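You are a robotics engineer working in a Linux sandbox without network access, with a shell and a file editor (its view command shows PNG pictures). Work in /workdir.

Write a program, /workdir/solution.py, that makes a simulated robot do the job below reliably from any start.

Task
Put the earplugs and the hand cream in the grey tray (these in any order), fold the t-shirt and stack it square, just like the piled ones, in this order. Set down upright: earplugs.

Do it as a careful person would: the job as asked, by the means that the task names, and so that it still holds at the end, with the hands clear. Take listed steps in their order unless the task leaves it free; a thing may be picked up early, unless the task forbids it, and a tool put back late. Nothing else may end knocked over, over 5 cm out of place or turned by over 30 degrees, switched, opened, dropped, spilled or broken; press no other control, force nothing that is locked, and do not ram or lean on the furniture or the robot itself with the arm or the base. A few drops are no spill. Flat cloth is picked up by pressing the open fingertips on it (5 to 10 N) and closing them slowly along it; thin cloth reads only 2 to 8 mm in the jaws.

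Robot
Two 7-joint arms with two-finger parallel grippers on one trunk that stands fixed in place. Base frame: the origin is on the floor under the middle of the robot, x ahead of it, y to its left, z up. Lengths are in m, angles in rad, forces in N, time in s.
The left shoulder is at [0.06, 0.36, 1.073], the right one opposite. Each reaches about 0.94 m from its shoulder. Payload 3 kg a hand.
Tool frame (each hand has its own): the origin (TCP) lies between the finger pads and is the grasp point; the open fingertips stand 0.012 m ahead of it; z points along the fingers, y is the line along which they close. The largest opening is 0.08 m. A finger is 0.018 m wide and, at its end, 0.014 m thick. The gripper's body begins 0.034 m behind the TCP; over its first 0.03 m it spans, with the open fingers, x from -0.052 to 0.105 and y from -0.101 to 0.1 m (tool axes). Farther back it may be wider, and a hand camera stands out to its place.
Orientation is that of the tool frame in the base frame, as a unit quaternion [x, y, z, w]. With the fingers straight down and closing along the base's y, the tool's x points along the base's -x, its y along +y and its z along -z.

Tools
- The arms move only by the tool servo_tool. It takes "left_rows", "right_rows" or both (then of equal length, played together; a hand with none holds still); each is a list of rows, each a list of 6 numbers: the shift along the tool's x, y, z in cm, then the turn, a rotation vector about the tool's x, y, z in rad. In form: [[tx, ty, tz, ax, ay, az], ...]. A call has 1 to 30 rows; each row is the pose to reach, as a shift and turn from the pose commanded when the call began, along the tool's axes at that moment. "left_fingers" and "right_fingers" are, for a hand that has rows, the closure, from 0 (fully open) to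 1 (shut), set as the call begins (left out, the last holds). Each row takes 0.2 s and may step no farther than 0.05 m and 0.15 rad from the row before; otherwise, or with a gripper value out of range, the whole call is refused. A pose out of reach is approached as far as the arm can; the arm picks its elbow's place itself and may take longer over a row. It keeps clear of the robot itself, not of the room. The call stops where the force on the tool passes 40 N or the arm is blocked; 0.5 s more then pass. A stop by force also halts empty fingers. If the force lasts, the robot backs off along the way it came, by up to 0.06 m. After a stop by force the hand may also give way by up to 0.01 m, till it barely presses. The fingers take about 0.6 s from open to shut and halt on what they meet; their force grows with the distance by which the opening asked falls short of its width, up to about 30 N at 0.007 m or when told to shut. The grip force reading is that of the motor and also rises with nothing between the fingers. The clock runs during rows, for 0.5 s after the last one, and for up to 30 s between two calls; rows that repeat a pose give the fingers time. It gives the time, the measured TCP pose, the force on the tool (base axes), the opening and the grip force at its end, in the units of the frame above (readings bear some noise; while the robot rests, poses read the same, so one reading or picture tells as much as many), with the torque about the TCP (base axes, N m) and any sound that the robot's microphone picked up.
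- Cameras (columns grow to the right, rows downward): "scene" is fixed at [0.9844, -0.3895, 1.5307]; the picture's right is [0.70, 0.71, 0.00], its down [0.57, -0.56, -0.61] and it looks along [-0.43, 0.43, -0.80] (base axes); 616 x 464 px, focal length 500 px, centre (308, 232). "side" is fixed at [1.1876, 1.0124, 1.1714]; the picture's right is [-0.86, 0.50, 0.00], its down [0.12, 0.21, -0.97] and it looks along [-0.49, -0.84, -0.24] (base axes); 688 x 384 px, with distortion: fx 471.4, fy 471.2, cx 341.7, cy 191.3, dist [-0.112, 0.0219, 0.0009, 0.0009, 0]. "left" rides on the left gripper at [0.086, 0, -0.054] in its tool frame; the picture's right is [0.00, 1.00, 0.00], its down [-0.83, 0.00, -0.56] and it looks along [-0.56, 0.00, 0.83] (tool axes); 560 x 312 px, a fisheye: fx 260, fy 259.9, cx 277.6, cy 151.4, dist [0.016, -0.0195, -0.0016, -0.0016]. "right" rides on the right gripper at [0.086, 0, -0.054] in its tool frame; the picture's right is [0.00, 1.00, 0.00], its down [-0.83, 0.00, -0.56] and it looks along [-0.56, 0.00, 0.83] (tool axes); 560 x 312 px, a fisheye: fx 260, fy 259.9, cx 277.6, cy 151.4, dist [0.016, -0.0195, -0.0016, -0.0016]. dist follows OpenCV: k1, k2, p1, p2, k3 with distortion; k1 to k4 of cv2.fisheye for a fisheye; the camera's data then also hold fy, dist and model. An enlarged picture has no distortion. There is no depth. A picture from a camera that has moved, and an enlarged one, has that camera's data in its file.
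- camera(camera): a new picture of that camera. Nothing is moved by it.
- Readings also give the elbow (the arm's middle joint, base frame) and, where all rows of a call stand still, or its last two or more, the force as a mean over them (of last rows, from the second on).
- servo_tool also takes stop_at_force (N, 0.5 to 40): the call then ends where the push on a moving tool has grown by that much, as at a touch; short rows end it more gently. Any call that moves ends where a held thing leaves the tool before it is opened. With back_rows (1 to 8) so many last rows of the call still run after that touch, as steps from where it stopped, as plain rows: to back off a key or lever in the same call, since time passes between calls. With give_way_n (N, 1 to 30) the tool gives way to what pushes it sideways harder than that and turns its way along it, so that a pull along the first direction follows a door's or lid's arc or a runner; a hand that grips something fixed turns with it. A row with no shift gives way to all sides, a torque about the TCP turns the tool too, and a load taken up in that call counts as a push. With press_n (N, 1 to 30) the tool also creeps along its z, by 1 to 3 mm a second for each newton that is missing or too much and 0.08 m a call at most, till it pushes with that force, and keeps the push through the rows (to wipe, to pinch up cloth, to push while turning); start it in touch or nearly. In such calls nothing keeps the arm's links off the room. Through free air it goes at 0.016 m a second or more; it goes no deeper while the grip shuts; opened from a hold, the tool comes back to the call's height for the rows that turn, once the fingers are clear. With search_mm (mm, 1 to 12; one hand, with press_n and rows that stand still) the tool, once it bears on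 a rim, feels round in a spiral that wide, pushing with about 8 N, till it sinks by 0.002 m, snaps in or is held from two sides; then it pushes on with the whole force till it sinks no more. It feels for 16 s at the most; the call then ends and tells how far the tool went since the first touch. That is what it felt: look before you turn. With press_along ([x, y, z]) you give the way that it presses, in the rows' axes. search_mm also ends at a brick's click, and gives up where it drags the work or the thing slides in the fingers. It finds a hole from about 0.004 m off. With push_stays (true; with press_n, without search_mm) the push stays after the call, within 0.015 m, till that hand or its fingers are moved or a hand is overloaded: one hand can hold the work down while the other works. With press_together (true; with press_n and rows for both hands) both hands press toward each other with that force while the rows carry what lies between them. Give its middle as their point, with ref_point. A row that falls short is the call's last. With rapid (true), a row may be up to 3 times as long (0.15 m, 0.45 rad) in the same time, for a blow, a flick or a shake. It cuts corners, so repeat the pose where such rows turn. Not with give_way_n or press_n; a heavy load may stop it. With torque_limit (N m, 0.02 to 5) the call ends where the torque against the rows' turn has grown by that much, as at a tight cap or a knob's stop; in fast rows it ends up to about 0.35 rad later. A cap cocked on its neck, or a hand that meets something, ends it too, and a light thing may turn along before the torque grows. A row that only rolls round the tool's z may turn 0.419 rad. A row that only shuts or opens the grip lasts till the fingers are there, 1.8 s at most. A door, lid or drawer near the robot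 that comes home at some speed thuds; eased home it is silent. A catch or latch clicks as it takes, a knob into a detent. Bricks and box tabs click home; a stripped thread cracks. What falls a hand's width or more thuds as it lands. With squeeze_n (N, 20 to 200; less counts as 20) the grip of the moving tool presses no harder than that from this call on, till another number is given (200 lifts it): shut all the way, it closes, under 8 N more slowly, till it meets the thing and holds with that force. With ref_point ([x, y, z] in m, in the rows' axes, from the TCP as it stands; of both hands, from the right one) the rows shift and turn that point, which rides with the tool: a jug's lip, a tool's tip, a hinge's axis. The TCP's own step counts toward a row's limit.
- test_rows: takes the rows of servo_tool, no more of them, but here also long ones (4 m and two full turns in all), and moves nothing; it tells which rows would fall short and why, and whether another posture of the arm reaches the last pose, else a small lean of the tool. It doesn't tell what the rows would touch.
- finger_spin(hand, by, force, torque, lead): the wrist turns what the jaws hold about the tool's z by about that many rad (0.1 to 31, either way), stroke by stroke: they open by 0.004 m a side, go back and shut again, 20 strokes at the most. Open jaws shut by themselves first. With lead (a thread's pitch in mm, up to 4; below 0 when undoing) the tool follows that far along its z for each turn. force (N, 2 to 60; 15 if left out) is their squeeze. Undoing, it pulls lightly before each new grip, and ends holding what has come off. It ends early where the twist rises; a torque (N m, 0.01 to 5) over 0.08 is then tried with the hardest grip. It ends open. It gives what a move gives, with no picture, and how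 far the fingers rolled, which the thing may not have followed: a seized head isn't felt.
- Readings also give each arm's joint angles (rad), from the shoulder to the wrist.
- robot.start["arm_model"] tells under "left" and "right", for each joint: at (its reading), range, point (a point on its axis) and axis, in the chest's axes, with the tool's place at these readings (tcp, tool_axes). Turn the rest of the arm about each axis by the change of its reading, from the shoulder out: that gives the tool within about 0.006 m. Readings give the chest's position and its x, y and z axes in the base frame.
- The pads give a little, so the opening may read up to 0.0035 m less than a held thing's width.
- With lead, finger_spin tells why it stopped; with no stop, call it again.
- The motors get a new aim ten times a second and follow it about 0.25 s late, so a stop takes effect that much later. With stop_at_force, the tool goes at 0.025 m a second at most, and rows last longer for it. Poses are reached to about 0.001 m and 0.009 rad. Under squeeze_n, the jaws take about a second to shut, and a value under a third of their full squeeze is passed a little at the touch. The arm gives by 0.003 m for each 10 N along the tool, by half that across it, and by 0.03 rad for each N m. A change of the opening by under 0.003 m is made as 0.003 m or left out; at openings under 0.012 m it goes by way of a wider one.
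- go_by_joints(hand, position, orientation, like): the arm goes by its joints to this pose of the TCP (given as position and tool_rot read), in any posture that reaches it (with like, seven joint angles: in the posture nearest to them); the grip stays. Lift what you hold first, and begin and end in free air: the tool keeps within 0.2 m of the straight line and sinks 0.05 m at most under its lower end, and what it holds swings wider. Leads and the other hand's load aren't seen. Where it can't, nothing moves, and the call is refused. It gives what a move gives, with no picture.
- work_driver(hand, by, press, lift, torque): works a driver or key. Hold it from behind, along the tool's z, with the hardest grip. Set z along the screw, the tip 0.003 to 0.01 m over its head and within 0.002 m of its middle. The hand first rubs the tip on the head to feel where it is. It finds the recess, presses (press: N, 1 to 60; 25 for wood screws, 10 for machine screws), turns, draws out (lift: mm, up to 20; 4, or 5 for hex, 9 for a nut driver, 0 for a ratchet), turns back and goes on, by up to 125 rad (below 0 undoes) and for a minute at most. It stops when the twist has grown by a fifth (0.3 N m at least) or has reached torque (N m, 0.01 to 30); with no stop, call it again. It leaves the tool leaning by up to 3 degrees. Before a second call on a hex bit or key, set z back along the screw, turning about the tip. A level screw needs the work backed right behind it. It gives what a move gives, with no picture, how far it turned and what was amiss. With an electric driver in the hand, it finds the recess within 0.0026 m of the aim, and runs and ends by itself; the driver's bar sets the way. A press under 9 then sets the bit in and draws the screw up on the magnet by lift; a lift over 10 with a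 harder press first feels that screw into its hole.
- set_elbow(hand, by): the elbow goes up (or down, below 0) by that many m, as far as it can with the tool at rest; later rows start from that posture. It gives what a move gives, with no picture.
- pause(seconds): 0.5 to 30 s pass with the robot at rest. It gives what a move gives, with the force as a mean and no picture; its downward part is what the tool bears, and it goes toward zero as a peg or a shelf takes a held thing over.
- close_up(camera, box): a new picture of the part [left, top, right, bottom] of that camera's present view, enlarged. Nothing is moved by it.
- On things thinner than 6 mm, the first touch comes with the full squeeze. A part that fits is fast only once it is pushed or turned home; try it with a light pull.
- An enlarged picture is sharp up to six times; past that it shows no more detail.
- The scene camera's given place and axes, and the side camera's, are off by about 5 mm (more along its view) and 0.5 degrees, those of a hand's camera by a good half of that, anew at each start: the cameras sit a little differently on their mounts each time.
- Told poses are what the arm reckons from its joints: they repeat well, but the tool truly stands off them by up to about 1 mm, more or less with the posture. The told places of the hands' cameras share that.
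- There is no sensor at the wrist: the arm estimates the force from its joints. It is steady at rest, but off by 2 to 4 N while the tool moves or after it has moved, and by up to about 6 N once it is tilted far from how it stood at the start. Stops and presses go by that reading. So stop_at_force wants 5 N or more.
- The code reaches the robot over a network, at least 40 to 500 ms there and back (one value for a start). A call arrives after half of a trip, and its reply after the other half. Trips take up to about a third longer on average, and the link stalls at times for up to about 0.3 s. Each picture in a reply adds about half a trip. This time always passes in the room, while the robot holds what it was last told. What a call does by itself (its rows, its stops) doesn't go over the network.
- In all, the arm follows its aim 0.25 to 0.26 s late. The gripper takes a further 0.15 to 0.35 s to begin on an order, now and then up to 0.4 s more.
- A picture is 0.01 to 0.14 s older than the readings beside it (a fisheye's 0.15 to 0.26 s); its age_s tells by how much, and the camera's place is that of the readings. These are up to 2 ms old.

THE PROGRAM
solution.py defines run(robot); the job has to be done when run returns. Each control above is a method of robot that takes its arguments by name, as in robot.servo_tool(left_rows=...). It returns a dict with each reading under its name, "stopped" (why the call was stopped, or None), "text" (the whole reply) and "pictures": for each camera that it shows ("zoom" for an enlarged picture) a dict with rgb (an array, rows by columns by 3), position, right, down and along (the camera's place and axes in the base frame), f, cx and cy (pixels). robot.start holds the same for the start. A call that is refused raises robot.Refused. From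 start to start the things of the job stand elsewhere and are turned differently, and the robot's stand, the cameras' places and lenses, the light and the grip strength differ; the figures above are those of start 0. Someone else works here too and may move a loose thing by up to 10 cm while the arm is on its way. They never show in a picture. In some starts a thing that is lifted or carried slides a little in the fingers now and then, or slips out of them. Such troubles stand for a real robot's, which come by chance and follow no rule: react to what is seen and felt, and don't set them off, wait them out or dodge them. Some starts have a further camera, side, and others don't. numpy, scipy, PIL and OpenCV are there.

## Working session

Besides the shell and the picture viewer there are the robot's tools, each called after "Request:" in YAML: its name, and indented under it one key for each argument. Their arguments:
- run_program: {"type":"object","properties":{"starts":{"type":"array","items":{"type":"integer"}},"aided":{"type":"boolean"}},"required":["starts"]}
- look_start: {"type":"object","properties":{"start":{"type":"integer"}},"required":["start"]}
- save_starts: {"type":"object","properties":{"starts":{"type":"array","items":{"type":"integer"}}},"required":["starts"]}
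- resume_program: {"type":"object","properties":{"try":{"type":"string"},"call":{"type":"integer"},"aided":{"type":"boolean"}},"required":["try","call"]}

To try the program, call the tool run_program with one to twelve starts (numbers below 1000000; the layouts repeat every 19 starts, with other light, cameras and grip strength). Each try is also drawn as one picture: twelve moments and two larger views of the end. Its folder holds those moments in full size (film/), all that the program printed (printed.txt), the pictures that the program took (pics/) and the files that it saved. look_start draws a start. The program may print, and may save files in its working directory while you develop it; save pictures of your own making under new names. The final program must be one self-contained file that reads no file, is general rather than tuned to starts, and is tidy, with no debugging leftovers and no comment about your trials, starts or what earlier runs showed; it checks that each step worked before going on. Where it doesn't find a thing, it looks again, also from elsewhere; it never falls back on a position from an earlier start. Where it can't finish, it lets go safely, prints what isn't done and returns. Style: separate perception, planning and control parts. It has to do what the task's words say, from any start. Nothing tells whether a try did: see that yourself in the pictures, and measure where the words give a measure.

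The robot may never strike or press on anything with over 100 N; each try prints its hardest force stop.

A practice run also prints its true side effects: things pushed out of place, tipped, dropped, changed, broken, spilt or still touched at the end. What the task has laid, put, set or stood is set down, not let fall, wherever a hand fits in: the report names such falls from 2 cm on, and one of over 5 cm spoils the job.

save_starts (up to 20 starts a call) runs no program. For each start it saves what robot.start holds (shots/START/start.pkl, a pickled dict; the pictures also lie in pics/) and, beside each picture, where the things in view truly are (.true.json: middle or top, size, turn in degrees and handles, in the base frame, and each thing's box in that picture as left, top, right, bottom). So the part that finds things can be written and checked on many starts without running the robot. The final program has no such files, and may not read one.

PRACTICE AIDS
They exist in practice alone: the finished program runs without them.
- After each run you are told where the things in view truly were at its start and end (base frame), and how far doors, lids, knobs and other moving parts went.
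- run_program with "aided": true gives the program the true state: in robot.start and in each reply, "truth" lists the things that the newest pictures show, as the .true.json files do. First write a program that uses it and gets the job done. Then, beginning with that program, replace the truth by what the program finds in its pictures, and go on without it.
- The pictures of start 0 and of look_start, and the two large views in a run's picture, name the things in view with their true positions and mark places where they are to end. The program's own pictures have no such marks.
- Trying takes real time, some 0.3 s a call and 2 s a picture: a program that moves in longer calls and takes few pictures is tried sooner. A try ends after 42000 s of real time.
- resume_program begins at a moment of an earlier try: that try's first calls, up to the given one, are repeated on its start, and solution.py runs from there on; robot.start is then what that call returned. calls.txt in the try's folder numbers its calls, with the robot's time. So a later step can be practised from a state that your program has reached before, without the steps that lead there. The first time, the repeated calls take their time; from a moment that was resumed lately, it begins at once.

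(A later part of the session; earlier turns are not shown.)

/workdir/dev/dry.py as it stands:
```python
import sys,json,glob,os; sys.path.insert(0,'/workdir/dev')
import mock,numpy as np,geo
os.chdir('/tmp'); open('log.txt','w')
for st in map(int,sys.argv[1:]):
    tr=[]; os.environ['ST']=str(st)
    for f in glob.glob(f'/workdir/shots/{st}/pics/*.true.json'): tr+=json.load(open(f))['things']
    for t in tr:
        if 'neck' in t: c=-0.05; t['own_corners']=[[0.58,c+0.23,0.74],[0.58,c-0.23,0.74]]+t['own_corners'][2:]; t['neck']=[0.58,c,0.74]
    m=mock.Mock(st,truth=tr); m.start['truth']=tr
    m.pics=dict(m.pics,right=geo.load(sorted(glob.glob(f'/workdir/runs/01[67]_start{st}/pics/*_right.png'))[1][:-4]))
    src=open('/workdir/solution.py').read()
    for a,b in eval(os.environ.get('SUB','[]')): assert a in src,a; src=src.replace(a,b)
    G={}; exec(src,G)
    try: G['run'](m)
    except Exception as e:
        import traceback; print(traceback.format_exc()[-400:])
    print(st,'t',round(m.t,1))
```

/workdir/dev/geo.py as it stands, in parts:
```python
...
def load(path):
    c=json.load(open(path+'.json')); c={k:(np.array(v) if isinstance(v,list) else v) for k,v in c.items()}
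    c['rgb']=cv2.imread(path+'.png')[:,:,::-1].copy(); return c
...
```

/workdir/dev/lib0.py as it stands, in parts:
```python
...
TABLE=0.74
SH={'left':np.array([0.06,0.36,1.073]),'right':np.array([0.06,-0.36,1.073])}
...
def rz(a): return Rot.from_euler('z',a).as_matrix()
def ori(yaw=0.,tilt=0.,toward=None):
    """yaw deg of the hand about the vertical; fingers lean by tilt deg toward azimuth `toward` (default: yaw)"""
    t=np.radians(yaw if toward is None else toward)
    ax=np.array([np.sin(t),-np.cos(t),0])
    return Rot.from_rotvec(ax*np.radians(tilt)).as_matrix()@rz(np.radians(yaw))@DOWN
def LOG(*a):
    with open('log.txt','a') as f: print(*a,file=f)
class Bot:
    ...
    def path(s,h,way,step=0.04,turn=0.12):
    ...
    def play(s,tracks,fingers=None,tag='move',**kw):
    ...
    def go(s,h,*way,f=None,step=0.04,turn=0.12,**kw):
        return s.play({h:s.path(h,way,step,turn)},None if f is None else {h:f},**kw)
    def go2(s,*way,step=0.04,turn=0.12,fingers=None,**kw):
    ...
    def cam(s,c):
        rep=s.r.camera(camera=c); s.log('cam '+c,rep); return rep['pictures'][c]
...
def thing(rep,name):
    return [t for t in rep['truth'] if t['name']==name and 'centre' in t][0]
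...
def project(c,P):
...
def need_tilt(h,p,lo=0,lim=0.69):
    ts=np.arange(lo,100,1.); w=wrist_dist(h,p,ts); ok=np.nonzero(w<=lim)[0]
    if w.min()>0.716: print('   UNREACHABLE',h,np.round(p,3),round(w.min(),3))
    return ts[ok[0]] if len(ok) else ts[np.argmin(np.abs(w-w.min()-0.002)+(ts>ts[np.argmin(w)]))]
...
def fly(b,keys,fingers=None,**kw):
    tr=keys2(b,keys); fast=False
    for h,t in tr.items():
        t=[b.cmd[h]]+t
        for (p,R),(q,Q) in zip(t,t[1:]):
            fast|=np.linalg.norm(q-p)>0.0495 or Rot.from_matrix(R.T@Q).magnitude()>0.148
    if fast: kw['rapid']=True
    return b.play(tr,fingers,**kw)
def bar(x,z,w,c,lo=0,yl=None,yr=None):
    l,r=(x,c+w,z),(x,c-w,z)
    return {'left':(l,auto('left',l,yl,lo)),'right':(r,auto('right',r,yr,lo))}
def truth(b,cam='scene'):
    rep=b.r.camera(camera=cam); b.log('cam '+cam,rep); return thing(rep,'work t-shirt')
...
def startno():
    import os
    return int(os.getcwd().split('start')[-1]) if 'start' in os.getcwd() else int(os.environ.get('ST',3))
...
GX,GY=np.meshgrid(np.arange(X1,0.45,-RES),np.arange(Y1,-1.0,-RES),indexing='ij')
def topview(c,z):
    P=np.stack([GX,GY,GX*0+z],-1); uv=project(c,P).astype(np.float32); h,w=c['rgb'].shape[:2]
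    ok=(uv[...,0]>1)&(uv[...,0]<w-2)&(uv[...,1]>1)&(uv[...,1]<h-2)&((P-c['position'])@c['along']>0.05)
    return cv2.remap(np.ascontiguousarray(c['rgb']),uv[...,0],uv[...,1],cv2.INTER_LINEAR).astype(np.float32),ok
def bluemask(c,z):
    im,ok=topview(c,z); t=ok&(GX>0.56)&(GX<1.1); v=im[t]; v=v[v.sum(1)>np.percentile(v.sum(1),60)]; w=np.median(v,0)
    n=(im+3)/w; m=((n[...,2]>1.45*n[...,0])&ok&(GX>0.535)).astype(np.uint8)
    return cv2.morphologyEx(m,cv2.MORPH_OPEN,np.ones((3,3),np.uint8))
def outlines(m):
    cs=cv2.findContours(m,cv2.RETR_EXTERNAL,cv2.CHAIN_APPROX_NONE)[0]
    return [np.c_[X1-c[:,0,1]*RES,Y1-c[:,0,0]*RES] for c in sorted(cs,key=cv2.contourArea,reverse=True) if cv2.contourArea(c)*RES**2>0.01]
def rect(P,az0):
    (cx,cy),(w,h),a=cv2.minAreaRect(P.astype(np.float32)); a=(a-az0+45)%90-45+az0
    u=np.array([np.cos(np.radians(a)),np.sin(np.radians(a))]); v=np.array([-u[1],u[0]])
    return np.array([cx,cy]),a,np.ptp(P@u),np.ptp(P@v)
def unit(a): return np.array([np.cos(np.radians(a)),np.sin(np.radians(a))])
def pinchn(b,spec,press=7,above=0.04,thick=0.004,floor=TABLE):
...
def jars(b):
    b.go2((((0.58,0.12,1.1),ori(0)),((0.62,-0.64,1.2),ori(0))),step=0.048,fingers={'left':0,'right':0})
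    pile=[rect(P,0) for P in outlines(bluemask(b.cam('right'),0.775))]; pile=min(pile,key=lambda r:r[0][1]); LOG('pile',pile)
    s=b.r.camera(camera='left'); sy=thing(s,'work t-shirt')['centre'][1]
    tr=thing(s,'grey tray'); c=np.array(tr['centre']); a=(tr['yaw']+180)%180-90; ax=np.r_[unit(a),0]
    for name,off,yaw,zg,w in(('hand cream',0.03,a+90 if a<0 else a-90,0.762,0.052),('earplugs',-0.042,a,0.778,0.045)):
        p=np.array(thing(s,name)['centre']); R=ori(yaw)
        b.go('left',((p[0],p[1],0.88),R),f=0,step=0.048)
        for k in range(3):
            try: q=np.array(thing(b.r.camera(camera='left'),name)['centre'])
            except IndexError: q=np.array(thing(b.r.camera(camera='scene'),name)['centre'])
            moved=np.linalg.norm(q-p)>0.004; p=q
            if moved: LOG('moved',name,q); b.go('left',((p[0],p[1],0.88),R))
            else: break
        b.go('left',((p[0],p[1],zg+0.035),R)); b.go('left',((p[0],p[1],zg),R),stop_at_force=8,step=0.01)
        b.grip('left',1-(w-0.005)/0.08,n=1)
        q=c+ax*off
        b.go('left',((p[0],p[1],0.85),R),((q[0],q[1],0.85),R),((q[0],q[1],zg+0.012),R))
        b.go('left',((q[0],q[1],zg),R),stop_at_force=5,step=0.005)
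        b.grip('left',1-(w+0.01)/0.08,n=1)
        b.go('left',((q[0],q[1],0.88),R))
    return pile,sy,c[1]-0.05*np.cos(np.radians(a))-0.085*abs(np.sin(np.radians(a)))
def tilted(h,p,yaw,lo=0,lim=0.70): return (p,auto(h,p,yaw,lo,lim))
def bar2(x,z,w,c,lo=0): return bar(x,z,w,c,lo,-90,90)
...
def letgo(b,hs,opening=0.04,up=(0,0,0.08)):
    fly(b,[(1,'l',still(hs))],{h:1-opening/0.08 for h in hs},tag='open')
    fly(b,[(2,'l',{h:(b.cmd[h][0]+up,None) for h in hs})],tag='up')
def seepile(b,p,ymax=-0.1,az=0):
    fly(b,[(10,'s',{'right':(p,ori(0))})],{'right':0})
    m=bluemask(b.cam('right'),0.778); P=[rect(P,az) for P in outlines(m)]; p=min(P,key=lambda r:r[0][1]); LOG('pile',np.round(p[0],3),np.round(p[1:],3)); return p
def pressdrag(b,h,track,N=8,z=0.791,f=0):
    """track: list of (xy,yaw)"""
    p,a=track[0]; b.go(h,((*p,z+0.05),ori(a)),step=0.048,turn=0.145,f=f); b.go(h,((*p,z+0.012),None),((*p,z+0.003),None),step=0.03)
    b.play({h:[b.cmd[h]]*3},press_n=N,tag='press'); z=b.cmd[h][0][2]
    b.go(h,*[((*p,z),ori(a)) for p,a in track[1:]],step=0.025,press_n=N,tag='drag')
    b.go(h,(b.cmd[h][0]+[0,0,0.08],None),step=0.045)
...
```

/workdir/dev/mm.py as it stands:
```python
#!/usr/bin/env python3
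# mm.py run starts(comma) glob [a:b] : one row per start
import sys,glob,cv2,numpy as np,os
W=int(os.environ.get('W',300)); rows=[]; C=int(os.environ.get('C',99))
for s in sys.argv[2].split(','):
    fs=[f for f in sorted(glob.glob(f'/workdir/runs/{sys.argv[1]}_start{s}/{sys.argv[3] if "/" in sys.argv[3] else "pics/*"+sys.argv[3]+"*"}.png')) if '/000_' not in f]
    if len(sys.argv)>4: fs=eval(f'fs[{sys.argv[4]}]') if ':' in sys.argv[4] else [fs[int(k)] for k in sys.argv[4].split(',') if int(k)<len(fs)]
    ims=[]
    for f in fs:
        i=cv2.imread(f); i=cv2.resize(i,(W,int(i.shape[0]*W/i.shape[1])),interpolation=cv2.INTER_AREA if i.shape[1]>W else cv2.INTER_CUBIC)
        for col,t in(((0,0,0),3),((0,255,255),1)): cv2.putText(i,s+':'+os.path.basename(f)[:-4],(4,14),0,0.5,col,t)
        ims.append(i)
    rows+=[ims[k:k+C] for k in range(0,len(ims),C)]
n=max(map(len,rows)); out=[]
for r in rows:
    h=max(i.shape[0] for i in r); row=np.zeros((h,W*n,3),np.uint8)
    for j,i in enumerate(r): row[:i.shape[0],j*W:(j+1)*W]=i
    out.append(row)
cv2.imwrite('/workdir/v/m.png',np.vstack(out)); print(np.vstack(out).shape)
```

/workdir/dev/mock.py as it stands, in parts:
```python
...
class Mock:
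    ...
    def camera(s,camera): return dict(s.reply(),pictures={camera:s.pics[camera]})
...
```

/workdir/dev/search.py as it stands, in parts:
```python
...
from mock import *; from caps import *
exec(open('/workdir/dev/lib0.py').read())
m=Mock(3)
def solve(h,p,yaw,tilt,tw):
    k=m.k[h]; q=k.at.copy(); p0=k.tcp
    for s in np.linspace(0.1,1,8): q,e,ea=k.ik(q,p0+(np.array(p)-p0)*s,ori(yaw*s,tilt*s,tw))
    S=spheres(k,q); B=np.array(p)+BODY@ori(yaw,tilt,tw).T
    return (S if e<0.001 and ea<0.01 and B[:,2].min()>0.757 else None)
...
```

```bash
cd /workdir; cat >> dev/lib0.py <<'EOF'
def traypose(b):
    tr=[t for t in b.r.camera(camera='left')['truth'] if t['name']=='grey tray'][0]
    c=np.array(tr.get('centre',tr.get('top')))[:2]; a=(tr['yaw']+180)%180-90; LOG('tray',c,a); return c,a
def pushtray(b,c,a,goal):
    D=np.linalg.norm(goal-c); m=(goal-c)/D; s=np.sign(m[1]); n=s*unit(a+90); k=0.059/(m@n); R=ori(a-90,18 if s>0 else 12,a+90*s)
    p=c-m*k
    b.go('left',((*(p-n*0.025),0.86),R),((*(p-n*0.025),0.76),R),((*p,0.76),R),f=0.05,step=0.045,turn=0.145)
    b.go('left',((*(p+m*D),0.76),R),step=0.02,tag='tray'); b.go('left',((*(p+m*D-n*0.02),0.77),R),((*(p+m*D-n*0.03),0.88),R),f=0)
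def jars3(b):
    pile,sy,_=jars(b)
    b.go('left',((0.6,0.2,1.05),ori(0)),step=0.048); c,a=traypose(b)
    pushtray(b,c,a,np.array([c[0],0.43]))
    b.go('left',((0.6,0.3,1.05),ori(0)),step=0.048,turn=0.145); traypose(b)
    return pile,sy,(c,a)
def pair(c,az,w,z,lo=0):
    l=(*(np.array(c)+unit(az)*w),z); r=(*(np.array(c)-unit(az)*w),z)
    return {'left':tilted('left',l,az-180,lo),'right':tilted('right',r,az,lo)}
def look(b,c,x=0.56,z=1.1):
    fly(b,[(9,'s',{'left':((x,c+0.17,z),ori(0,0)),'right':((x,c-0.17,z),ori(0,0))})],{'left':0,'right':0})
    return b.cam('right'),truth(b,'left')
EOF
python3 - <<'EOF'
s=open('/workdir/dev/lib0.py').read()
s=s.replace("""tr=thing(s,'grey tray'); c=np.array(tr['centre']); a=(tr['yaw']+180)%180-90; ax=np.r_[unit(a),0]""","""tr=[t for t in s['truth'] if t['name']=='grey tray'][0]; c=np.array(tr.get('centre',tr.get('top'))); a=(tr['yaw']+180)%180-90; ax=np.r_[unit(a),0]""")
open('/workdir/dev/lib0.py','w').write(s)
EOF
cat > dev/e18.py <<'EOF'
TH=65; GOAL=np.array([0.68,-0.425])
def fetch(b,pile):
    pc,pa,pl,pw=pile; g=pc-unit(pa)*0.09; goal=np.array([0.80,-0.75])
    fly(b,[(8,'s',{'right':((0.62,-0.5,1.0),ori(0))})])
    if np.linalg.norm(goal-pc)>0.06: pressdrag(b,'right',[(g,pa),(g+goal-pc,pa)],10); pc,pa,pl,pw=seepile(b,(0.62,-0.66,1.2))
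    u,v=unit(pa),unit(pa+90); piv=pc+u*0.165+v*0.135; g=pc-u*0.135-v*0.105
    pressdrag(b,'right',[(piv+rz(np.radians(k))[:2,:2]@(g-piv),pa+39+k) for k in np.linspace(0,-TH-pa,12)],8,f=0.75)
    pc,pa,pl,pw=seepile(b,(0.60,-0.52,1.2),az=-TH)
    LOG(b.r.camera(camera='right')['truth'])
    pc=piletruth(b,pc); m=(GOAL-pc)/np.linalg.norm(GOAL-pc); g=pc+0.03*m
    pressdrag(b,'right',[(g,0),(g+GOAL-pc,0)],10)
    pc,pa,pl,pw=seepile(b,(0.52,-0.45,1.2),az=-TH)
def piletruth(b,pc=None):
    T=[t for t in b.r.camera(camera='right')['truth'] if 'folded' in t['name'] or 'pile' in t['name']]; LOG('piletruth',T)
    return pc if not T else np.array(T[0].get('centre',T[0].get('top')))[:2]
def run(robot):
    b=Bot(robot); V=[3,0,4,1,6,5].index(startno())
    pile,sy,tray=jars3(b); d=sy+0.291
    # cuffs
    b.play({'left':b.path('left',[((0.55,0.1+d,0.95),ori(-32,12))],0.048)},{'left':0.5})
    pinchn(b,{'right':((0.672,-0.328+d),ori(-12,0),0.04)},thick=0.008,above=0.06)
    b.go('right',((0.68,-0.38+d,0.85),ori(-12,30,toward=80)),step=0.048)
    pinchn(b,{'left':((0.622,-0.232+d),ori(-32,12),0.04)})
    c=0.02
    b.go2((((0.62,-0.10+d,1.0),ori(-35,30)),((0.66,-0.40+d,1.0),ori(10,30))),
          (((0.62,c+0.18,1.25),ori(-25,45)),((0.62,c-0.34,1.25),ori(0,45))),
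          (((0.56,c+0.35,1.40),ori(-15,55)),((0.56,c-0.35,1.40),ori(-5,55))),step=0.048)
    w=0.35
    fly(b,[(3,'l',bar(0.49,1.33,w,c,45)),(5,'l',bar(0.49,1.10,w,c,30)),(8,'l',bar(0.84,0.98,w,c,30)),(3,'l',bar(0.89,1.07,w,c,40)),(6,'l',bar(0.87,0.81,0.30,c,22))])
    letgo(b,SH,0.06)
    _,t=look(b,c)
    if V<3: fetch(b,pile); _,t=look(b,c)
    # hem
    K=sorted([np.array(k[:2]) for k in t['own_corners'][:2]],key=lambda k:-k[1]); u=(K[0]-K[1])/np.linalg.norm(K[0]-K[1]); n=np.array([u[1],-u[0]]); a=np.degrees(np.arctan2(n[1],n[0]))
    L=K[0]-u*0.02+n*0.032; R=K[1]+u*0.02+n*0.032
    pinchn(b,{'left':(L,ori(a-90,0),0.04),'right':(R,ori(a+90,0),0.04)})
    w=np.linalg.norm(L-R)/2+0.003; c=0.04
    B=lambda x,z,lo=0:bar2(x,z,w,c,lo)
    fly(b,[(7,'i',B(0.62,1.1,10)),(7,'o',B(0.58,1.46,40))])
    b.cam('scene')
    zt=(1.20,1.24,1.28)[V%3]
    fly(b,[(3,'s',B(0.48,1.42,35)),(6,'s',B(0.48,1.05,10)),(10,'s',B(0.86,zt,40))])
    b.cam('scene')
    fly(b,[(10,'s',B(0.86,0.80,15))])
    letgo(b,SH,0.05)
    _,t=look(b,c)
    # shoulders
    N=np.array(t['neck'][:2]); w=(0.20,0.17)[V%2]; back=0.03+0.02+(w-0.19)*0.3; N[0]=max(N[0],0.525)
    pinchn(b,{'left':(N+[back,w],ori(-90,0),0.04),'right':(N+[back,-w],ori(90,0),0.04)})
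    w+=0.003; c=0.04
    fly(b,[(7,'i',B(0.62,1.1,10)),(7,'o',B(0.58,1.44,40))])
    b.cam('scene')
    fly(b,[(3,'s',B(0.48,1.40,35)),(5,'s',B(0.48,1.08,10)),(9,'s',B(0.87,1.17,40)),(4,'s',B(0.885,1.03,35))])
    b.cam('scene'); b.cam('left')
    fly(b,[(7,'s',B(0.70,0.90,0))])
    b.cam('right'); t=truth(b,'left'); xh=np.mean([k[0] for k in t['own_corners'][:2]]); xs=max(xh+0.03+(w-0.135)*0.3-0.015,0.56)
    fly(b,[(5,'s',B(xs,0.79,0)),(2,'l',B(xs,0.768,0))])
    b.cam('scene')
    letgo(b,SH,0.045)
    pic,t=look(b,c)
    m=bluemask(pic,0.752); yL=c+0.135; xf=GX[(m>0)&(abs(GY-yL)<0.01)].max(); LOG('fold edge',xf,'hem',xh)
    if V>=3: fetch(b,pile)
    fly(b,[(8,'s',{'right':((0.52,-0.42,1.2),ori(0))})]); pc=piletruth(b,GOAL); pa,pl,pw=-TH,0.345,0.272
    T=[t for t in b.r.camera(camera='right')['truth'] if 'folded' in t['name'] and 'yaw' in t]
    if T: pa=(T[0]['yaw']+TH+45)%90-45-TH
    # side
    N=np.array([xf-0.022,yL]); S=np.array([max(xh+0.022,0.555),yL])
    fly(b,[(8,'i',{'left':((0.68,0.25,1.0),ori(-100,5,-20)),'right':((0.55,-0.15,1.1),ori(0,5,30))}),(7,'o',{'left':((*N,0.86),ori(-179,18,-20)),'right':((0.56,0.0,0.95),ori(0,15,40))})],{'left':0.5,'right':0.5})
    pinchn(b,{'left':(N,ori(-180,need_tilt('left',[*N,0.757],10,0.70),-20),0.04),'right':(S,ori(0,18,50),0.04)},thick=0.01)
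    w=np.linalg.norm(N-S)/2+0.002; u=unit(pa); n=unit(pa+90); az=pa+180
    mid=pc-u*(pl/2-0.022-w); P=lambda s,z,lo=0:pair(mid+n*(s-pw/2),az,w,0.779+z,lo)
    fly(b,[(9,'i',pair((0.70,0.06),30,w,1.05,20)),(9,'o',pair((0.62,-0.15),85,w,1.38,35)),(9,'s',P(0.02,0.56,30))])
    b.cam('scene'); b.cam('left')
    zr=(0.25,0.27,0.23)[V//2]
    fly(b,[(12,'s',P(0.265,zr,20))]); b.cam('scene')
    fly(b,[(12,'s',P(0.005,0.04,0))]); b.cam('scene')
    letgo(b,SH,0.04,(-0.02,0.02,0.08))
    fly(b,[(9,'s',{'left':((0.5,0.2,1.1),ori(0,0)),'right':((0.52,pc[1],1.15),ori(0,0))})],{'left':0,'right':0})
    b.cam('scene'); b.cam('right'); LOG(b.r.camera(camera='right')['truth'])
EOF
cat dev/lib0.py dev/e18.py > solution.py
grep -h -o "folded[^}]*}" runs/022_start3/log.txt | head -3
export SUB="[('xf=GX[(m>0)&(abs(GY-yL)<0.01)].max()','xf=0.885'),('seepile(b,(0.60,-0.52,1.2),az=-TH)','(seepile(b,(0.60,-0.52,1.2)),(np.array([0.77,-0.52]),-TH,0.345,0.272))[1]')]"; python3 dev/dry.py 3 4 1 5 | cut -c1-170 | head -70
```

```text
3 t 179.8
4 t 186.8
1 t 185.7
5 t 182.9
```

```bash
cd /workdir; grep -l -i "folded" -r runs/022_start3 runs/021_start3 | head; grep -h -i -o ".\{0,40\}folded.\{0,400\}" -r runs/022_start3/*.txt runs/022_start3/pics/*.json runs/021_start3/*.txt | head -3; tail -20 /tmp/log.txt | cut -c1-150
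```

```text
      T hem 0.580,0.180,0.740 0.580,-0.280,0.740 cuff 0.596,-0.081,0.741 0.687,-0.174,0.746 neck 0.580,-0.050,0.740 top 0.814 open 0.32
      T hem 0.580,0.180,0.740 0.580,-0.280,0.740 cuff 0.596,-0.081,0.741 0.687,-0.174,0.746 neck 0.580,-0.050,0.740 top 0.814 open 0.32
      T hem 0.580,0.180,0.740 0.580,-0.280,0.740 cuff 0.596,-0.081,0.741 0.687,-0.174,0.746 neck 0.580,-0.050,0.740 top 0.814 open 0.32
[110] up t=180.4 w=60855 | l 0.478,-0.324,0.899 F0,0,0 o40.0 g30 | r 0.590,-0.564,0.899 F0,0,0 o40.0 g30
      T hem 0.580,0.180,0.740 0.580,-0.280,0.740 cuff 0.596,-0.081,0.741 0.687,-0.174,0.746 neck 0.580,-0.050,0.740 top 0.814 open 0.32
      T hem 0.580,0.180,0.740 0.580,-0.280,0.740 cuff 0.596,-0.081,0.741 0.687,-0.174,0.746 neck 0.580,-0.050,0.740 top 0.814 open 0.32
      T hem 0.580,0.180,0.740 0.580,-0.280,0.740 cuff 0.596,-0.081,0.741 0.687,-0.174,0.746 neck 0.580,-0.050,0.740 top 0.814 open 0.32
      T hem 0.580,0.180,0.740 0.580,-0.280,0.740 cuff 0.596,-0.081,0.741 0.687,-0.174,0.746 neck 0.580,-0.050,0.740 top 0.814 open 0.32
[111] move t=182.9 w=60855 | l 0.500,0.200,1.100 F0,0,0 o80.0 g30 | r 0.520,-0.425,1.150 F0,0,0 o80.0 g30
      T hem 0.580,0.180,0.740 0.580,-0.280,0.740 cuff 0.596,-0.081,0.741 0.687,-0.174,0.746 neck 0.580,-0.050,0.740 top 0.814 open 0.32
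      T hem 0.580,0.180,0.740 0.580,-0.280,0.740 cuff 0.596,-0.081,0.741 0.687,-0.174,0.746 neck 0.580,-0.050,0.740 top 0.814 open 0.32
      T hem 0.580,0.180,0.740 0.580,-0.280,0.740 cuff 0.596,-0.081,0.741 0.687,-0.174,0.746 neck 0.580,-0.050,0.740 top 0.814 open 0.32
      T hem 0.580,0.180,0.740 0.580,-0.280,0.740 cuff 0.596,-0.081,0.741 0.687,-0.174,0.746 neck 0.580,-0.050,0.740 top 0.814 open 0.32
[112] cam scene t=182.9 w=60855 | l 0.500,0.200,1.100 F0,0,0 o80.0 g30 | r 0.520,-0.425,1.150 F0,0,0 o80.0 g30
      T hem 0.580,0.180,0.740 0.580,-0.280,0.740 cuff 0.596,-0.081,0.741 0.687,-0.174,0.746 neck 0.580,-0.050,0.740 top 0.814 open 0.32
      T hem 0.580,0.180,0.740 0.580,-0.280,0.740 cuff 0.596,-0.081,0.741 0.687,-0.174,0.746 neck 0.580,-0.050,0.740 top 0.814 open 0.32
      T hem 0.580,0.180,0.740 0.580,-0.280,0.740 cuff 0.596,-0.081,0.741 0.687,-0.174,0.746 neck 0.580,-0.050,0.740 top 0.814 open 0.32
      T hem 0.580,0.180,0.740 0.580,-0.280,0.740 cuff 0.596,-0.081,0.741 0.687,-0.174,0.746 neck 0.580,-0.050,0.740 top 0.814 open 0.32
[113] cam right t=182.9 w=60855 | l 0.500,0.200,1.100 F0,0,0 o80.0 g30 | r 0.520,-0.425,1.150 F0,0,0 o80.0 g30
[{'name': 'earplugs', 'centre': [0.615, 0.191, 0.763], 'size': [0.045, 0.045, 0.047], 'yaw': -97.0, 'tilt': 0, 'foot_top_z': [0.74, 0.787], 'box': [32
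```

```bash
cd /workdir; ls runs/022_start3/pics | head -30; W=560 C=3 python3 dev/mm.py 022 3,9 right 0:6; cat runs/022_start3/printed.txt | tail -20
```

```text
000_left.json
000_left.png
000_right.json
000_right.png
000_scene.json
000_scene.png
000_side.json
000_side.png
002_right.json
002_right.png
010_right.json
010_right.png
019_right.json
019_right.png
(624, 1680, 3)
```

View /workdir/v/m.png

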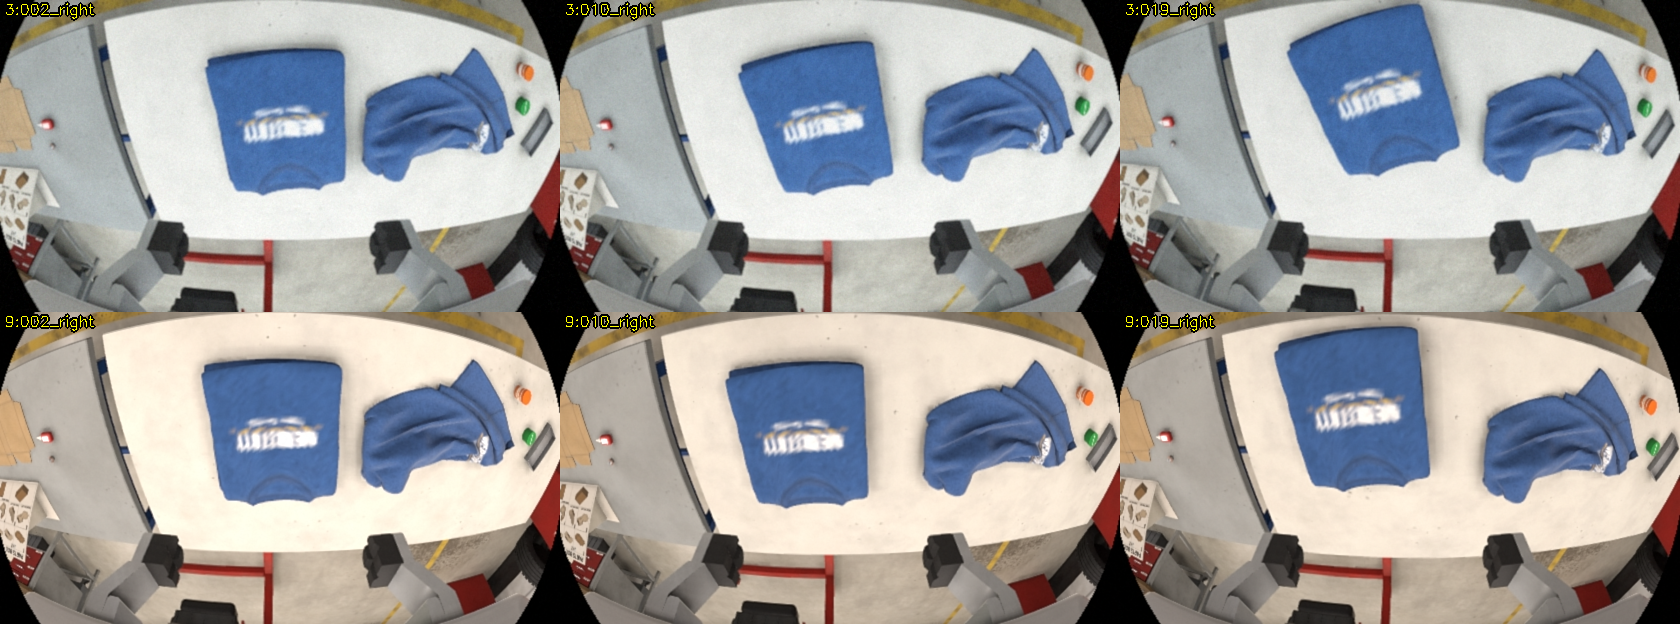

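```bash
cd /workdir; cat >> dev/lib0.py <<'EOF'
def blueimg(c):
    im,ok=topview(c,TABLE); t=ok&(GX>0.56)&(GX<1.1); v=im[t]; v=v[v.sum(1)>np.percentile(v.sum(1),60)]; w=np.median(v,0)
    n=(c['rgb'].astype(np.float32)+3)/w
    return (n[...,2]-1.45*n[...,0]).astype(np.float32)
def sample(c,img,P):
    uv=project(c,P).astype(np.float32); h,w=img.shape[:2]
    ok=(uv[...,0]>1)&(uv[...,0]<w-2)&(uv[...,1]>1)&(uv[...,1]<h-2)
    return cv2.remap(img,uv[...,0],uv[...,1],cv2.INTER_LINEAR),ok
def fitpile(c,pc,pa,L=0.335,W=0.27,free=False,top=0.775,reach=(0.08,0.05,0.03,0.02)):
    B=blueimg(c); pc=np.array(pc,float)
    for r in reach:
        A=[];y=[]; s=np.arange(-r,r+1e-6,0.001)
        for k,(h,l) in enumerate(((L,W),(W,L),(L,W),(W,L))):
            n=unit(pa+90*k); t=unit(pa+90*k+90); a=np.linspace(-0.42,0.42,15)*l
            if k==0: a=np.r_[np.linspace(-0.42,-0.3,3),np.linspace(0.3,0.42,3)]*l
            m=pc+n*h/2; d=(c['position'][:2]-m)@n; z=top if d<0 else TABLE+0.008
            XY=m+a[:,None,None]*t+s[None,:,None]*n; v,ok=sample(c,B,np.concatenate([XY,XY[...,:1]*0+z],-1))
            for ai,vi,oi in zip(a,v>0,ok):
                e=np.nonzero(vi[:-1]&~vi[1:]&oi[:-1]&oi[1:])[0]
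                e=[i for i in e if not vi[i+1:i+8].any() and vi[max(0,i-8):i].all()]
                if e: o=min(s[e]+0.0005,key=abs); A.append([*n,-ai,free*0.5*(k%2==0),free*0.5*(k%2)]); y.append(o)
        A=np.array(A); y=np.array(y); w=np.ones(len(y)); x=np.zeros(5)
        for it in range(15):
            x=np.linalg.solve(A.T@(A*w[:,None])+1e-6*np.eye(5),A.T@(w*y)); w=1/(1+((A@x-y)/0.004)**2)
        pc=pc+x[:2]; pa+=np.degrees(x[2]); L+=x[3]; W+=x[4]
    LOG('fitpile',np.round(pc,3),round(pa,1),round(L,3),round(W,3),'inliers',int((w>0.4).sum()),'of',len(w))
    return pc,pa,L,W
EOF
cat > /tmp/t.py <<'EOF'
import sys,glob,os; sys.path.insert(0,'/workdir/dev'); os.chdir('/tmp')
import geo; exec(open('/workdir/dev/lib0.py').read()); LOG=print
for s in (3,6,9,10,14,18):
  for f in sorted(glob.glob(f'/workdir/runs/022_start{s}/pics/*_right.png'))[1:]:
    c=geo.load(f[:-4]); p=min([rect(P,0) for P in outlines(bluemask(c,0.778))],key=lambda r:r[0][1]); print(s,np.round(p[0],3),np.round(p[1:],3),end='  '); fitpile(c,p[0]+[0.04,-0.03],p[1]+10,free=True)
EOF
python3 /tmp/t.py
```

```text
3 [ 0.806 -0.711] [6.71  0.348 0.276]  fitpile [ 0.804 -0.71 ] 6.0 0.328 0.269 inliers 46 of 51
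3 [ 0.802 -0.75 ] [11.31   0.35   0.274]  fitpile [ 0.799 -0.752] 11.5 0.33 0.269 inliers 45 of 51
3 [ 0.738 -0.757] [17.819  0.345  0.271]  fitpile [ 0.733 -0.76 ] 17.7 0.328 0.268 inliers 47 of 51
6 [ 0.786 -0.712] [0.    0.344 0.272]  fitpile [ 0.784 -0.711] -0.8 0.326 0.267 inliers 44 of 51
6 [ 0.787 -0.771] [0.955 0.344 0.27 ]  fitpile [ 0.784 -0.774] 1.5 0.326 0.266 inliers 47 of 51
6 [ 0.726 -0.777] [8.13  0.346 0.271]  fitpile [ 0.72  -0.779] 7.7 0.33 0.267 inliers 47 of 51
9 [ 0.803 -0.722] [1.494 0.35  0.275]  fitpile [ 0.8   -0.724] 2.6 0.329 0.269 inliers 45 of 51
9 [ 0.803 -0.796] [3.576 0.35  0.274]  fitpile [ 0.801 -0.797] 3.3 0.331 0.27 inliers 46 of 51
9 [ 0.737 -0.803] [7.125 0.349 0.274]  fitpile [ 0.733 -0.805] 6.9 0.332 0.271 inliers 47 of 51
10 [ 0.778 -0.717] [-8.13   0.346  0.277]  fitpile [ 0.776 -0.715] -8.8 0.329 0.269 inliers 46 of 51
10 [ 0.78  -0.788] [-7.765  0.349  0.274]  fitpile [ 0.777 -0.787] -8.1 0.329 0.268 inliers 46 of 51
10 [ 0.713 -0.791] [-4.236  0.344  0.271]  fitpile [ 0.708 -0.792] -4.0 0.327 0.267 inliers 47 of 51
14 [ 0.792 -0.737] [4.764 0.351 0.278]  fitpile [ 0.79  -0.736] 3.9 0.332 0.271 inliers 46 of 51
14 [ 0.838 -0.724] [6.71  0.351 0.277]  fitpile [ 0.837 -0.725] 6.4 0.329 0.27 inliers 44 of 51
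14 [ 0.882 -0.702] [13.392  0.349  0.274]  fitpile [ 0.882 -0.702] 13.4 0.326 0.269 inliers 46 of 51
18 [ 0.74  -0.709] [0.    0.352 0.282]  fitpile [ 0.736 -0.708] -1.1 0.337 0.274 inliers 42 of 51
18 [ 0.771 -0.703] [0.    0.366 0.278]  fitpile [ 0.767 -0.704] 0.2 0.349 0.272 inliers 42 of 51
18 [ 0.787 -0.701] [5.195 0.377 0.284]  fitpile [ 0.784 -0.698] 4.7 0.356 0.271 inliers 40 of 51
```

```bash
cd /workdir; python3 - <<'EOF'
s=open('dev/e18.py').read()
i=s.index('def fetch'); j=s.index('def run')
s=s[:i]+'''def viewpile(b,pc,pa):
    fly(b,[(9,'s',{'right':((max(min(pc[0]-0.14,0.64),0.5),pc[1]+0.03*(pc[1]<-0.6),1.2),ori(0))})],{'right':0})
    return fitpile(b.cam('right'),pc,pa,0.33,0.27)[:2]
def fetch(b,pile):
    pc,pa=viewpile(b,*pile[:2]); g=pc-unit(pa)*0.09; goal=np.array([0.80,-0.75])
    if np.linalg.norm(goal-pc)>0.07: pressdrag(b,'right',[(g,pa),(g+goal-pc,pa)],10); pc,pa=viewpile(b,goal,pa)
    u,v=unit(pa),unit(pa+90); piv=pc+u*0.16+v*0.13; g=pc-u*0.13-v*0.10
    pressdrag(b,'right',[(piv+rz(np.radians(k))[:2,:2]@(g-piv),pa+39+k) for k in np.linspace(0,-TH-pa,12)],8,f=0.75)
    pc,pa=viewpile(b,piv+rz(np.radians(-TH-pa))[:2,:2]@(pc-piv),-TH)
    m=(GOAL-pc)/np.linalg.norm(GOAL-pc); g=pc+0.03*m
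    pressdrag(b,'right',[(g,0),(g+GOAL-pc,0)],10)
    return viewpile(b,GOAL,pa)
'''+s[j:]
s=s.replace("if V<3: fetch(b,pile); _,t=look(b,c)","if V<3: pc,pa=fetch(b,pile); _,t=look(b,c)")
i=s.index("    if V>=3: fetch"); j=s.index("    # side")
s=s[:i]+"    pc,pa=fetch(b,pile) if V>=3 else viewpile(b,pc,pa); pl,pw=0.335,0.27\n"+s[j:]
open('dev/e18.py','w').write(s)
EOF
cat dev/lib0.py dev/e18.py > solution.py
export SUB="[('xf=GX[(m>0)&(abs(GY-yL)<0.01)].max()','xf=0.885'),(\"return fitpile(b.cam('right'),pc,pa,0.33,0.27)[:2]\",'return pc,pa')]"; python3 dev/dry.py 3 0 4 1 6 5 | cut -c1-170 | head -70; grep -v "T hem" /tmp/log.txt | tail -42 | cut -c1-130
```

```text
3 t 179.6
0 t 187.4
4 t 187.0
1 t 183.4
6 t 173.6
5 t 181.4
[70] up t=114.9 w=60930 | l 0.606,0.213,0.848 F0,0,0 o45.0 g30 | r 0.606,-0.133,0.848 F0,0,0 o45.0 g30
[71] move t=117.4 w=60930 | l 0.560,0.210,1.100 F0,0,0 o80.0 g30 | r 0.560,-0.130,1.100 F0,0,0 o80.0 g30
[72] cam right t=117.4 w=60930 | l 0.560,0.210,1.100 F0,0,0 o80.0 g30 | r 0.560,-0.130,1.100 F0,0,0 o80.0 g30
[73] cam left t=117.4 w=60930 | l 0.560,0.210,1.100 F0,0,0 o80.0 g30 | r 0.560,-0.130,1.100 F0,0,0 o80.0 g30
fold edge 0.885 hem 0.58
[74] move t=119.9 w=60930 | l 0.560,0.210,1.100 F0,0,0 o80.0 g30 | r 0.640,-0.581,1.200 F0,0,0 o80.0 g30
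[75] move t=122.2 w=60930 | l 0.560,0.210,1.100 F0,0,0 o80.0 g30 | r 0.702,-0.559,0.841 F0,0,0 o80.0 g30
[76] move t=123.5 w=60930 | l 0.560,0.210,1.100 F0,0,0 o80.0 g30 | r 0.702,-0.559,0.794 F0,0,0 o80.0 g30
[77] press t=124.8 w=60930 | l 0.560,0.210,1.100 F0,0,0 o80.0 g30 | r 0.702,-0.559,0.794 F0,0,0 o80.0 g30
[78] drag t=126.9 w=60930 | l 0.560,0.210,1.100 F0,0,0 o80.0 g30 | r 0.713,-0.728,0.794 F0,0,0 o80.0 g30
[79] move t=128.0 w=60930 | l 0.560,0.210,1.100 F0,0,0 o80.0 g30 | r 0.713,-0.728,0.874 F0,0,0 o80.0 g30
[80] move t=130.5 w=60930 | l 0.560,0.210,1.100 F0,0,0 o80.0 g30 | r 0.640,-0.720,1.200 F0,0,0 o80.0 g30
[81] move t=132.8 w=60930 | l 0.560,0.210,1.100 F0,0,0 o80.0 g30 | r 0.650,-0.816,0.841 F0,0,0 o20.0 g30
[82] move t=134.1 w=60930 | l 0.560,0.210,1.100 F0,0,0 o80.0 g30 | r 0.650,-0.816,0.794 F0,0,0 o20.0 g30
[83] press t=135.4 w=60930 | l 0.560,0.210,1.100 F0,0,0 o80.0 g30 | r 0.650,-0.816,0.794 F0,0,0 o20.0 g30
[84] drag t=140.5 w=60930 | l 0.560,0.210,1.100 F0,0,0 o80.0 g30 | r 0.656,-0.497,0.794 F0,0,0 o20.0 g30
[85] move t=141.6 w=60930 | l 0.560,0.210,1.100 F0,0,0 o80.0 g30 | r 0.656,-0.497,0.874 F0,0,0 o20.0 g30
[86] move t=144.1 w=60931 | l 0.560,0.210,1.100 F0,0,0 o80.0 g30 | r 0.640,-0.573,1.200 F0,0,0 o80.0 g30
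[87] move t=146.6 w=60931 | l 0.560,0.210,1.100 F0,0,0 o80.0 g30 | r 0.782,-0.549,0.841 F0,0,0 o80.0 g30
[88] move t=147.9 w=60931 | l 0.560,0.210,1.100 F0,0,0 o80.0 g30 | r 0.782,-0.549,0.794 F0,0,0 o80.0 g30
[89] press t=149.2 w=60931 | l 0.560,0.210,1.100 F0,0,0 o80.0 g30 | r 0.782,-0.549,0.794 F0,0,0 o80.0 g30
[90] drag t=151.5 w=60931 | l 0.560,0.210,1.100 F0,0,0 o80.0 g30 | r 0.661,-0.402,0.794 F0,0,0 o80.0 g30
[91] move t=152.6 w=60931 | l 0.560,0.210,1.100 F0,0,0 o80.0 g30 | r 0.661,-0.402,0.874 F0,0,0 o80.0 g30
[92] move t=155.1 w=60931 | l 0.560,0.210,1.100 F0,0,0 o80.0 g30 | r 0.540,-0.425,1.200 F0,0,0 o80.0 g30
[93] move t=158.8 w=60931 | l 0.863,0.175,0.860 F0,0,0 o40.0 g30 | r 0.560,-0.000,0.950 F0,0,0 o40.0 g30
[94] approach t=161.1 w=60931 | l 0.860,0.176,0.764 F0,0,0 o40.0 g30 | r 0.600,0.172,0.764 F0,0,0 o40.0 g30
[95] press t=162.4 w=60931 | l 0.860,0.176,0.764 F0,0,0 o40.0 g30 | r 0.600,0.172,0.764 F0,0,0 o40.0 g30
[96] press t=163.7 w=60931 | l 0.860,0.176,0.764 F0,0,0 o40.0 g30 | r 0.600,0.172,0.764 F0,0,0 o40.0 g30
[97] close t=164.6 w=60931 | l 0.860,0.176,0.764 F0,0,0 o3.5 g30 | r 0.600,0.172,0.764 F0,0,0 o3.5 g30
[98] move t=170.7 w=60931 | l 0.514,-0.342,1.339 F0,0,0 o3.5 g30 | r 0.626,-0.582,1.339 F0,0,0 o3.5 g30
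[99] cam scene t=170.7 w=60931 | l 0.514,-0.342,1.339 F0,0,0 o3.5 g30 | r 0.626,-0.582,1.339 F0,0,0 o3.5 g30
[100] cam left t=170.7 w=60931 | l 0.514,-0.342,1.339 F0,0,0 o3.5 g30 | r 0.626,-0.582,1.339 F0,0,0 o3.5 g30
[101] move t=173.8 w=60931 | l 0.736,-0.238,1.009 F0,0,0 o3.5 g30 | r 0.848,-0.478,1.009 F0,0,0 o3.5 g30
[102] cam scene t=173.8 w=60931 | l 0.736,-0.238,1.009 F0,0,0 o3.5 g30 | r 0.848,-0.478,1.009 F0,0,0 o3.5 g30
[103] move t=176.9 w=60931 | l 0.501,-0.348,0.819 F0,0,0 o3.5 g30 | r 0.613,-0.588,0.819 F0,0,0 o3.5 g30
[104] cam scene t=176.9 w=60931 | l 0.501,-0.348,0.819 F0,0,0 o3.5 g30 | r 0.613,-0.588,0.819 F0,0,0 o3.5 g30
[105] open t=177.8 w=60931 | l 0.501,-0.348,0.819 F0,0,0 o40.0 g30 | r 0.613,-0.588,0.819 F0,0,0 o40.0 g30
[106] up t=178.9 w=60931 | l 0.481,-0.328,0.899 F0,0,0 o40.0 g30 | r 0.593,-0.568,0.899 F0,0,0 o40.0 g30
[107] move t=181.4 w=60931 | l 0.500,0.200,1.100 F0,0,0 o80.0 g30 | r 0.520,-0.425,1.150 F0,0,0 o80.0 g30
[108] cam scene t=181.4 w=60931 | l 0.500,0.200,1.100 F0,0,0 o80.0 g30 | r 0.520,-0.425,1.150 F0,0,0 o80.0 g30
[109] cam right t=181.4 w=60931 | l 0.500,0.200,1.100 F0,0,0 o80.0 g30 | r 0.520,-0.425,1.150 F0,0,0 o80.0 g30
[{'name': 'earplugs', 'centre': [0.615, 0.191, 0.763], 'size': [0.045, 0.045, 0.047], 'yaw': -97.0, 'tilt': 0, 'foot_top_z': [0.74
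```

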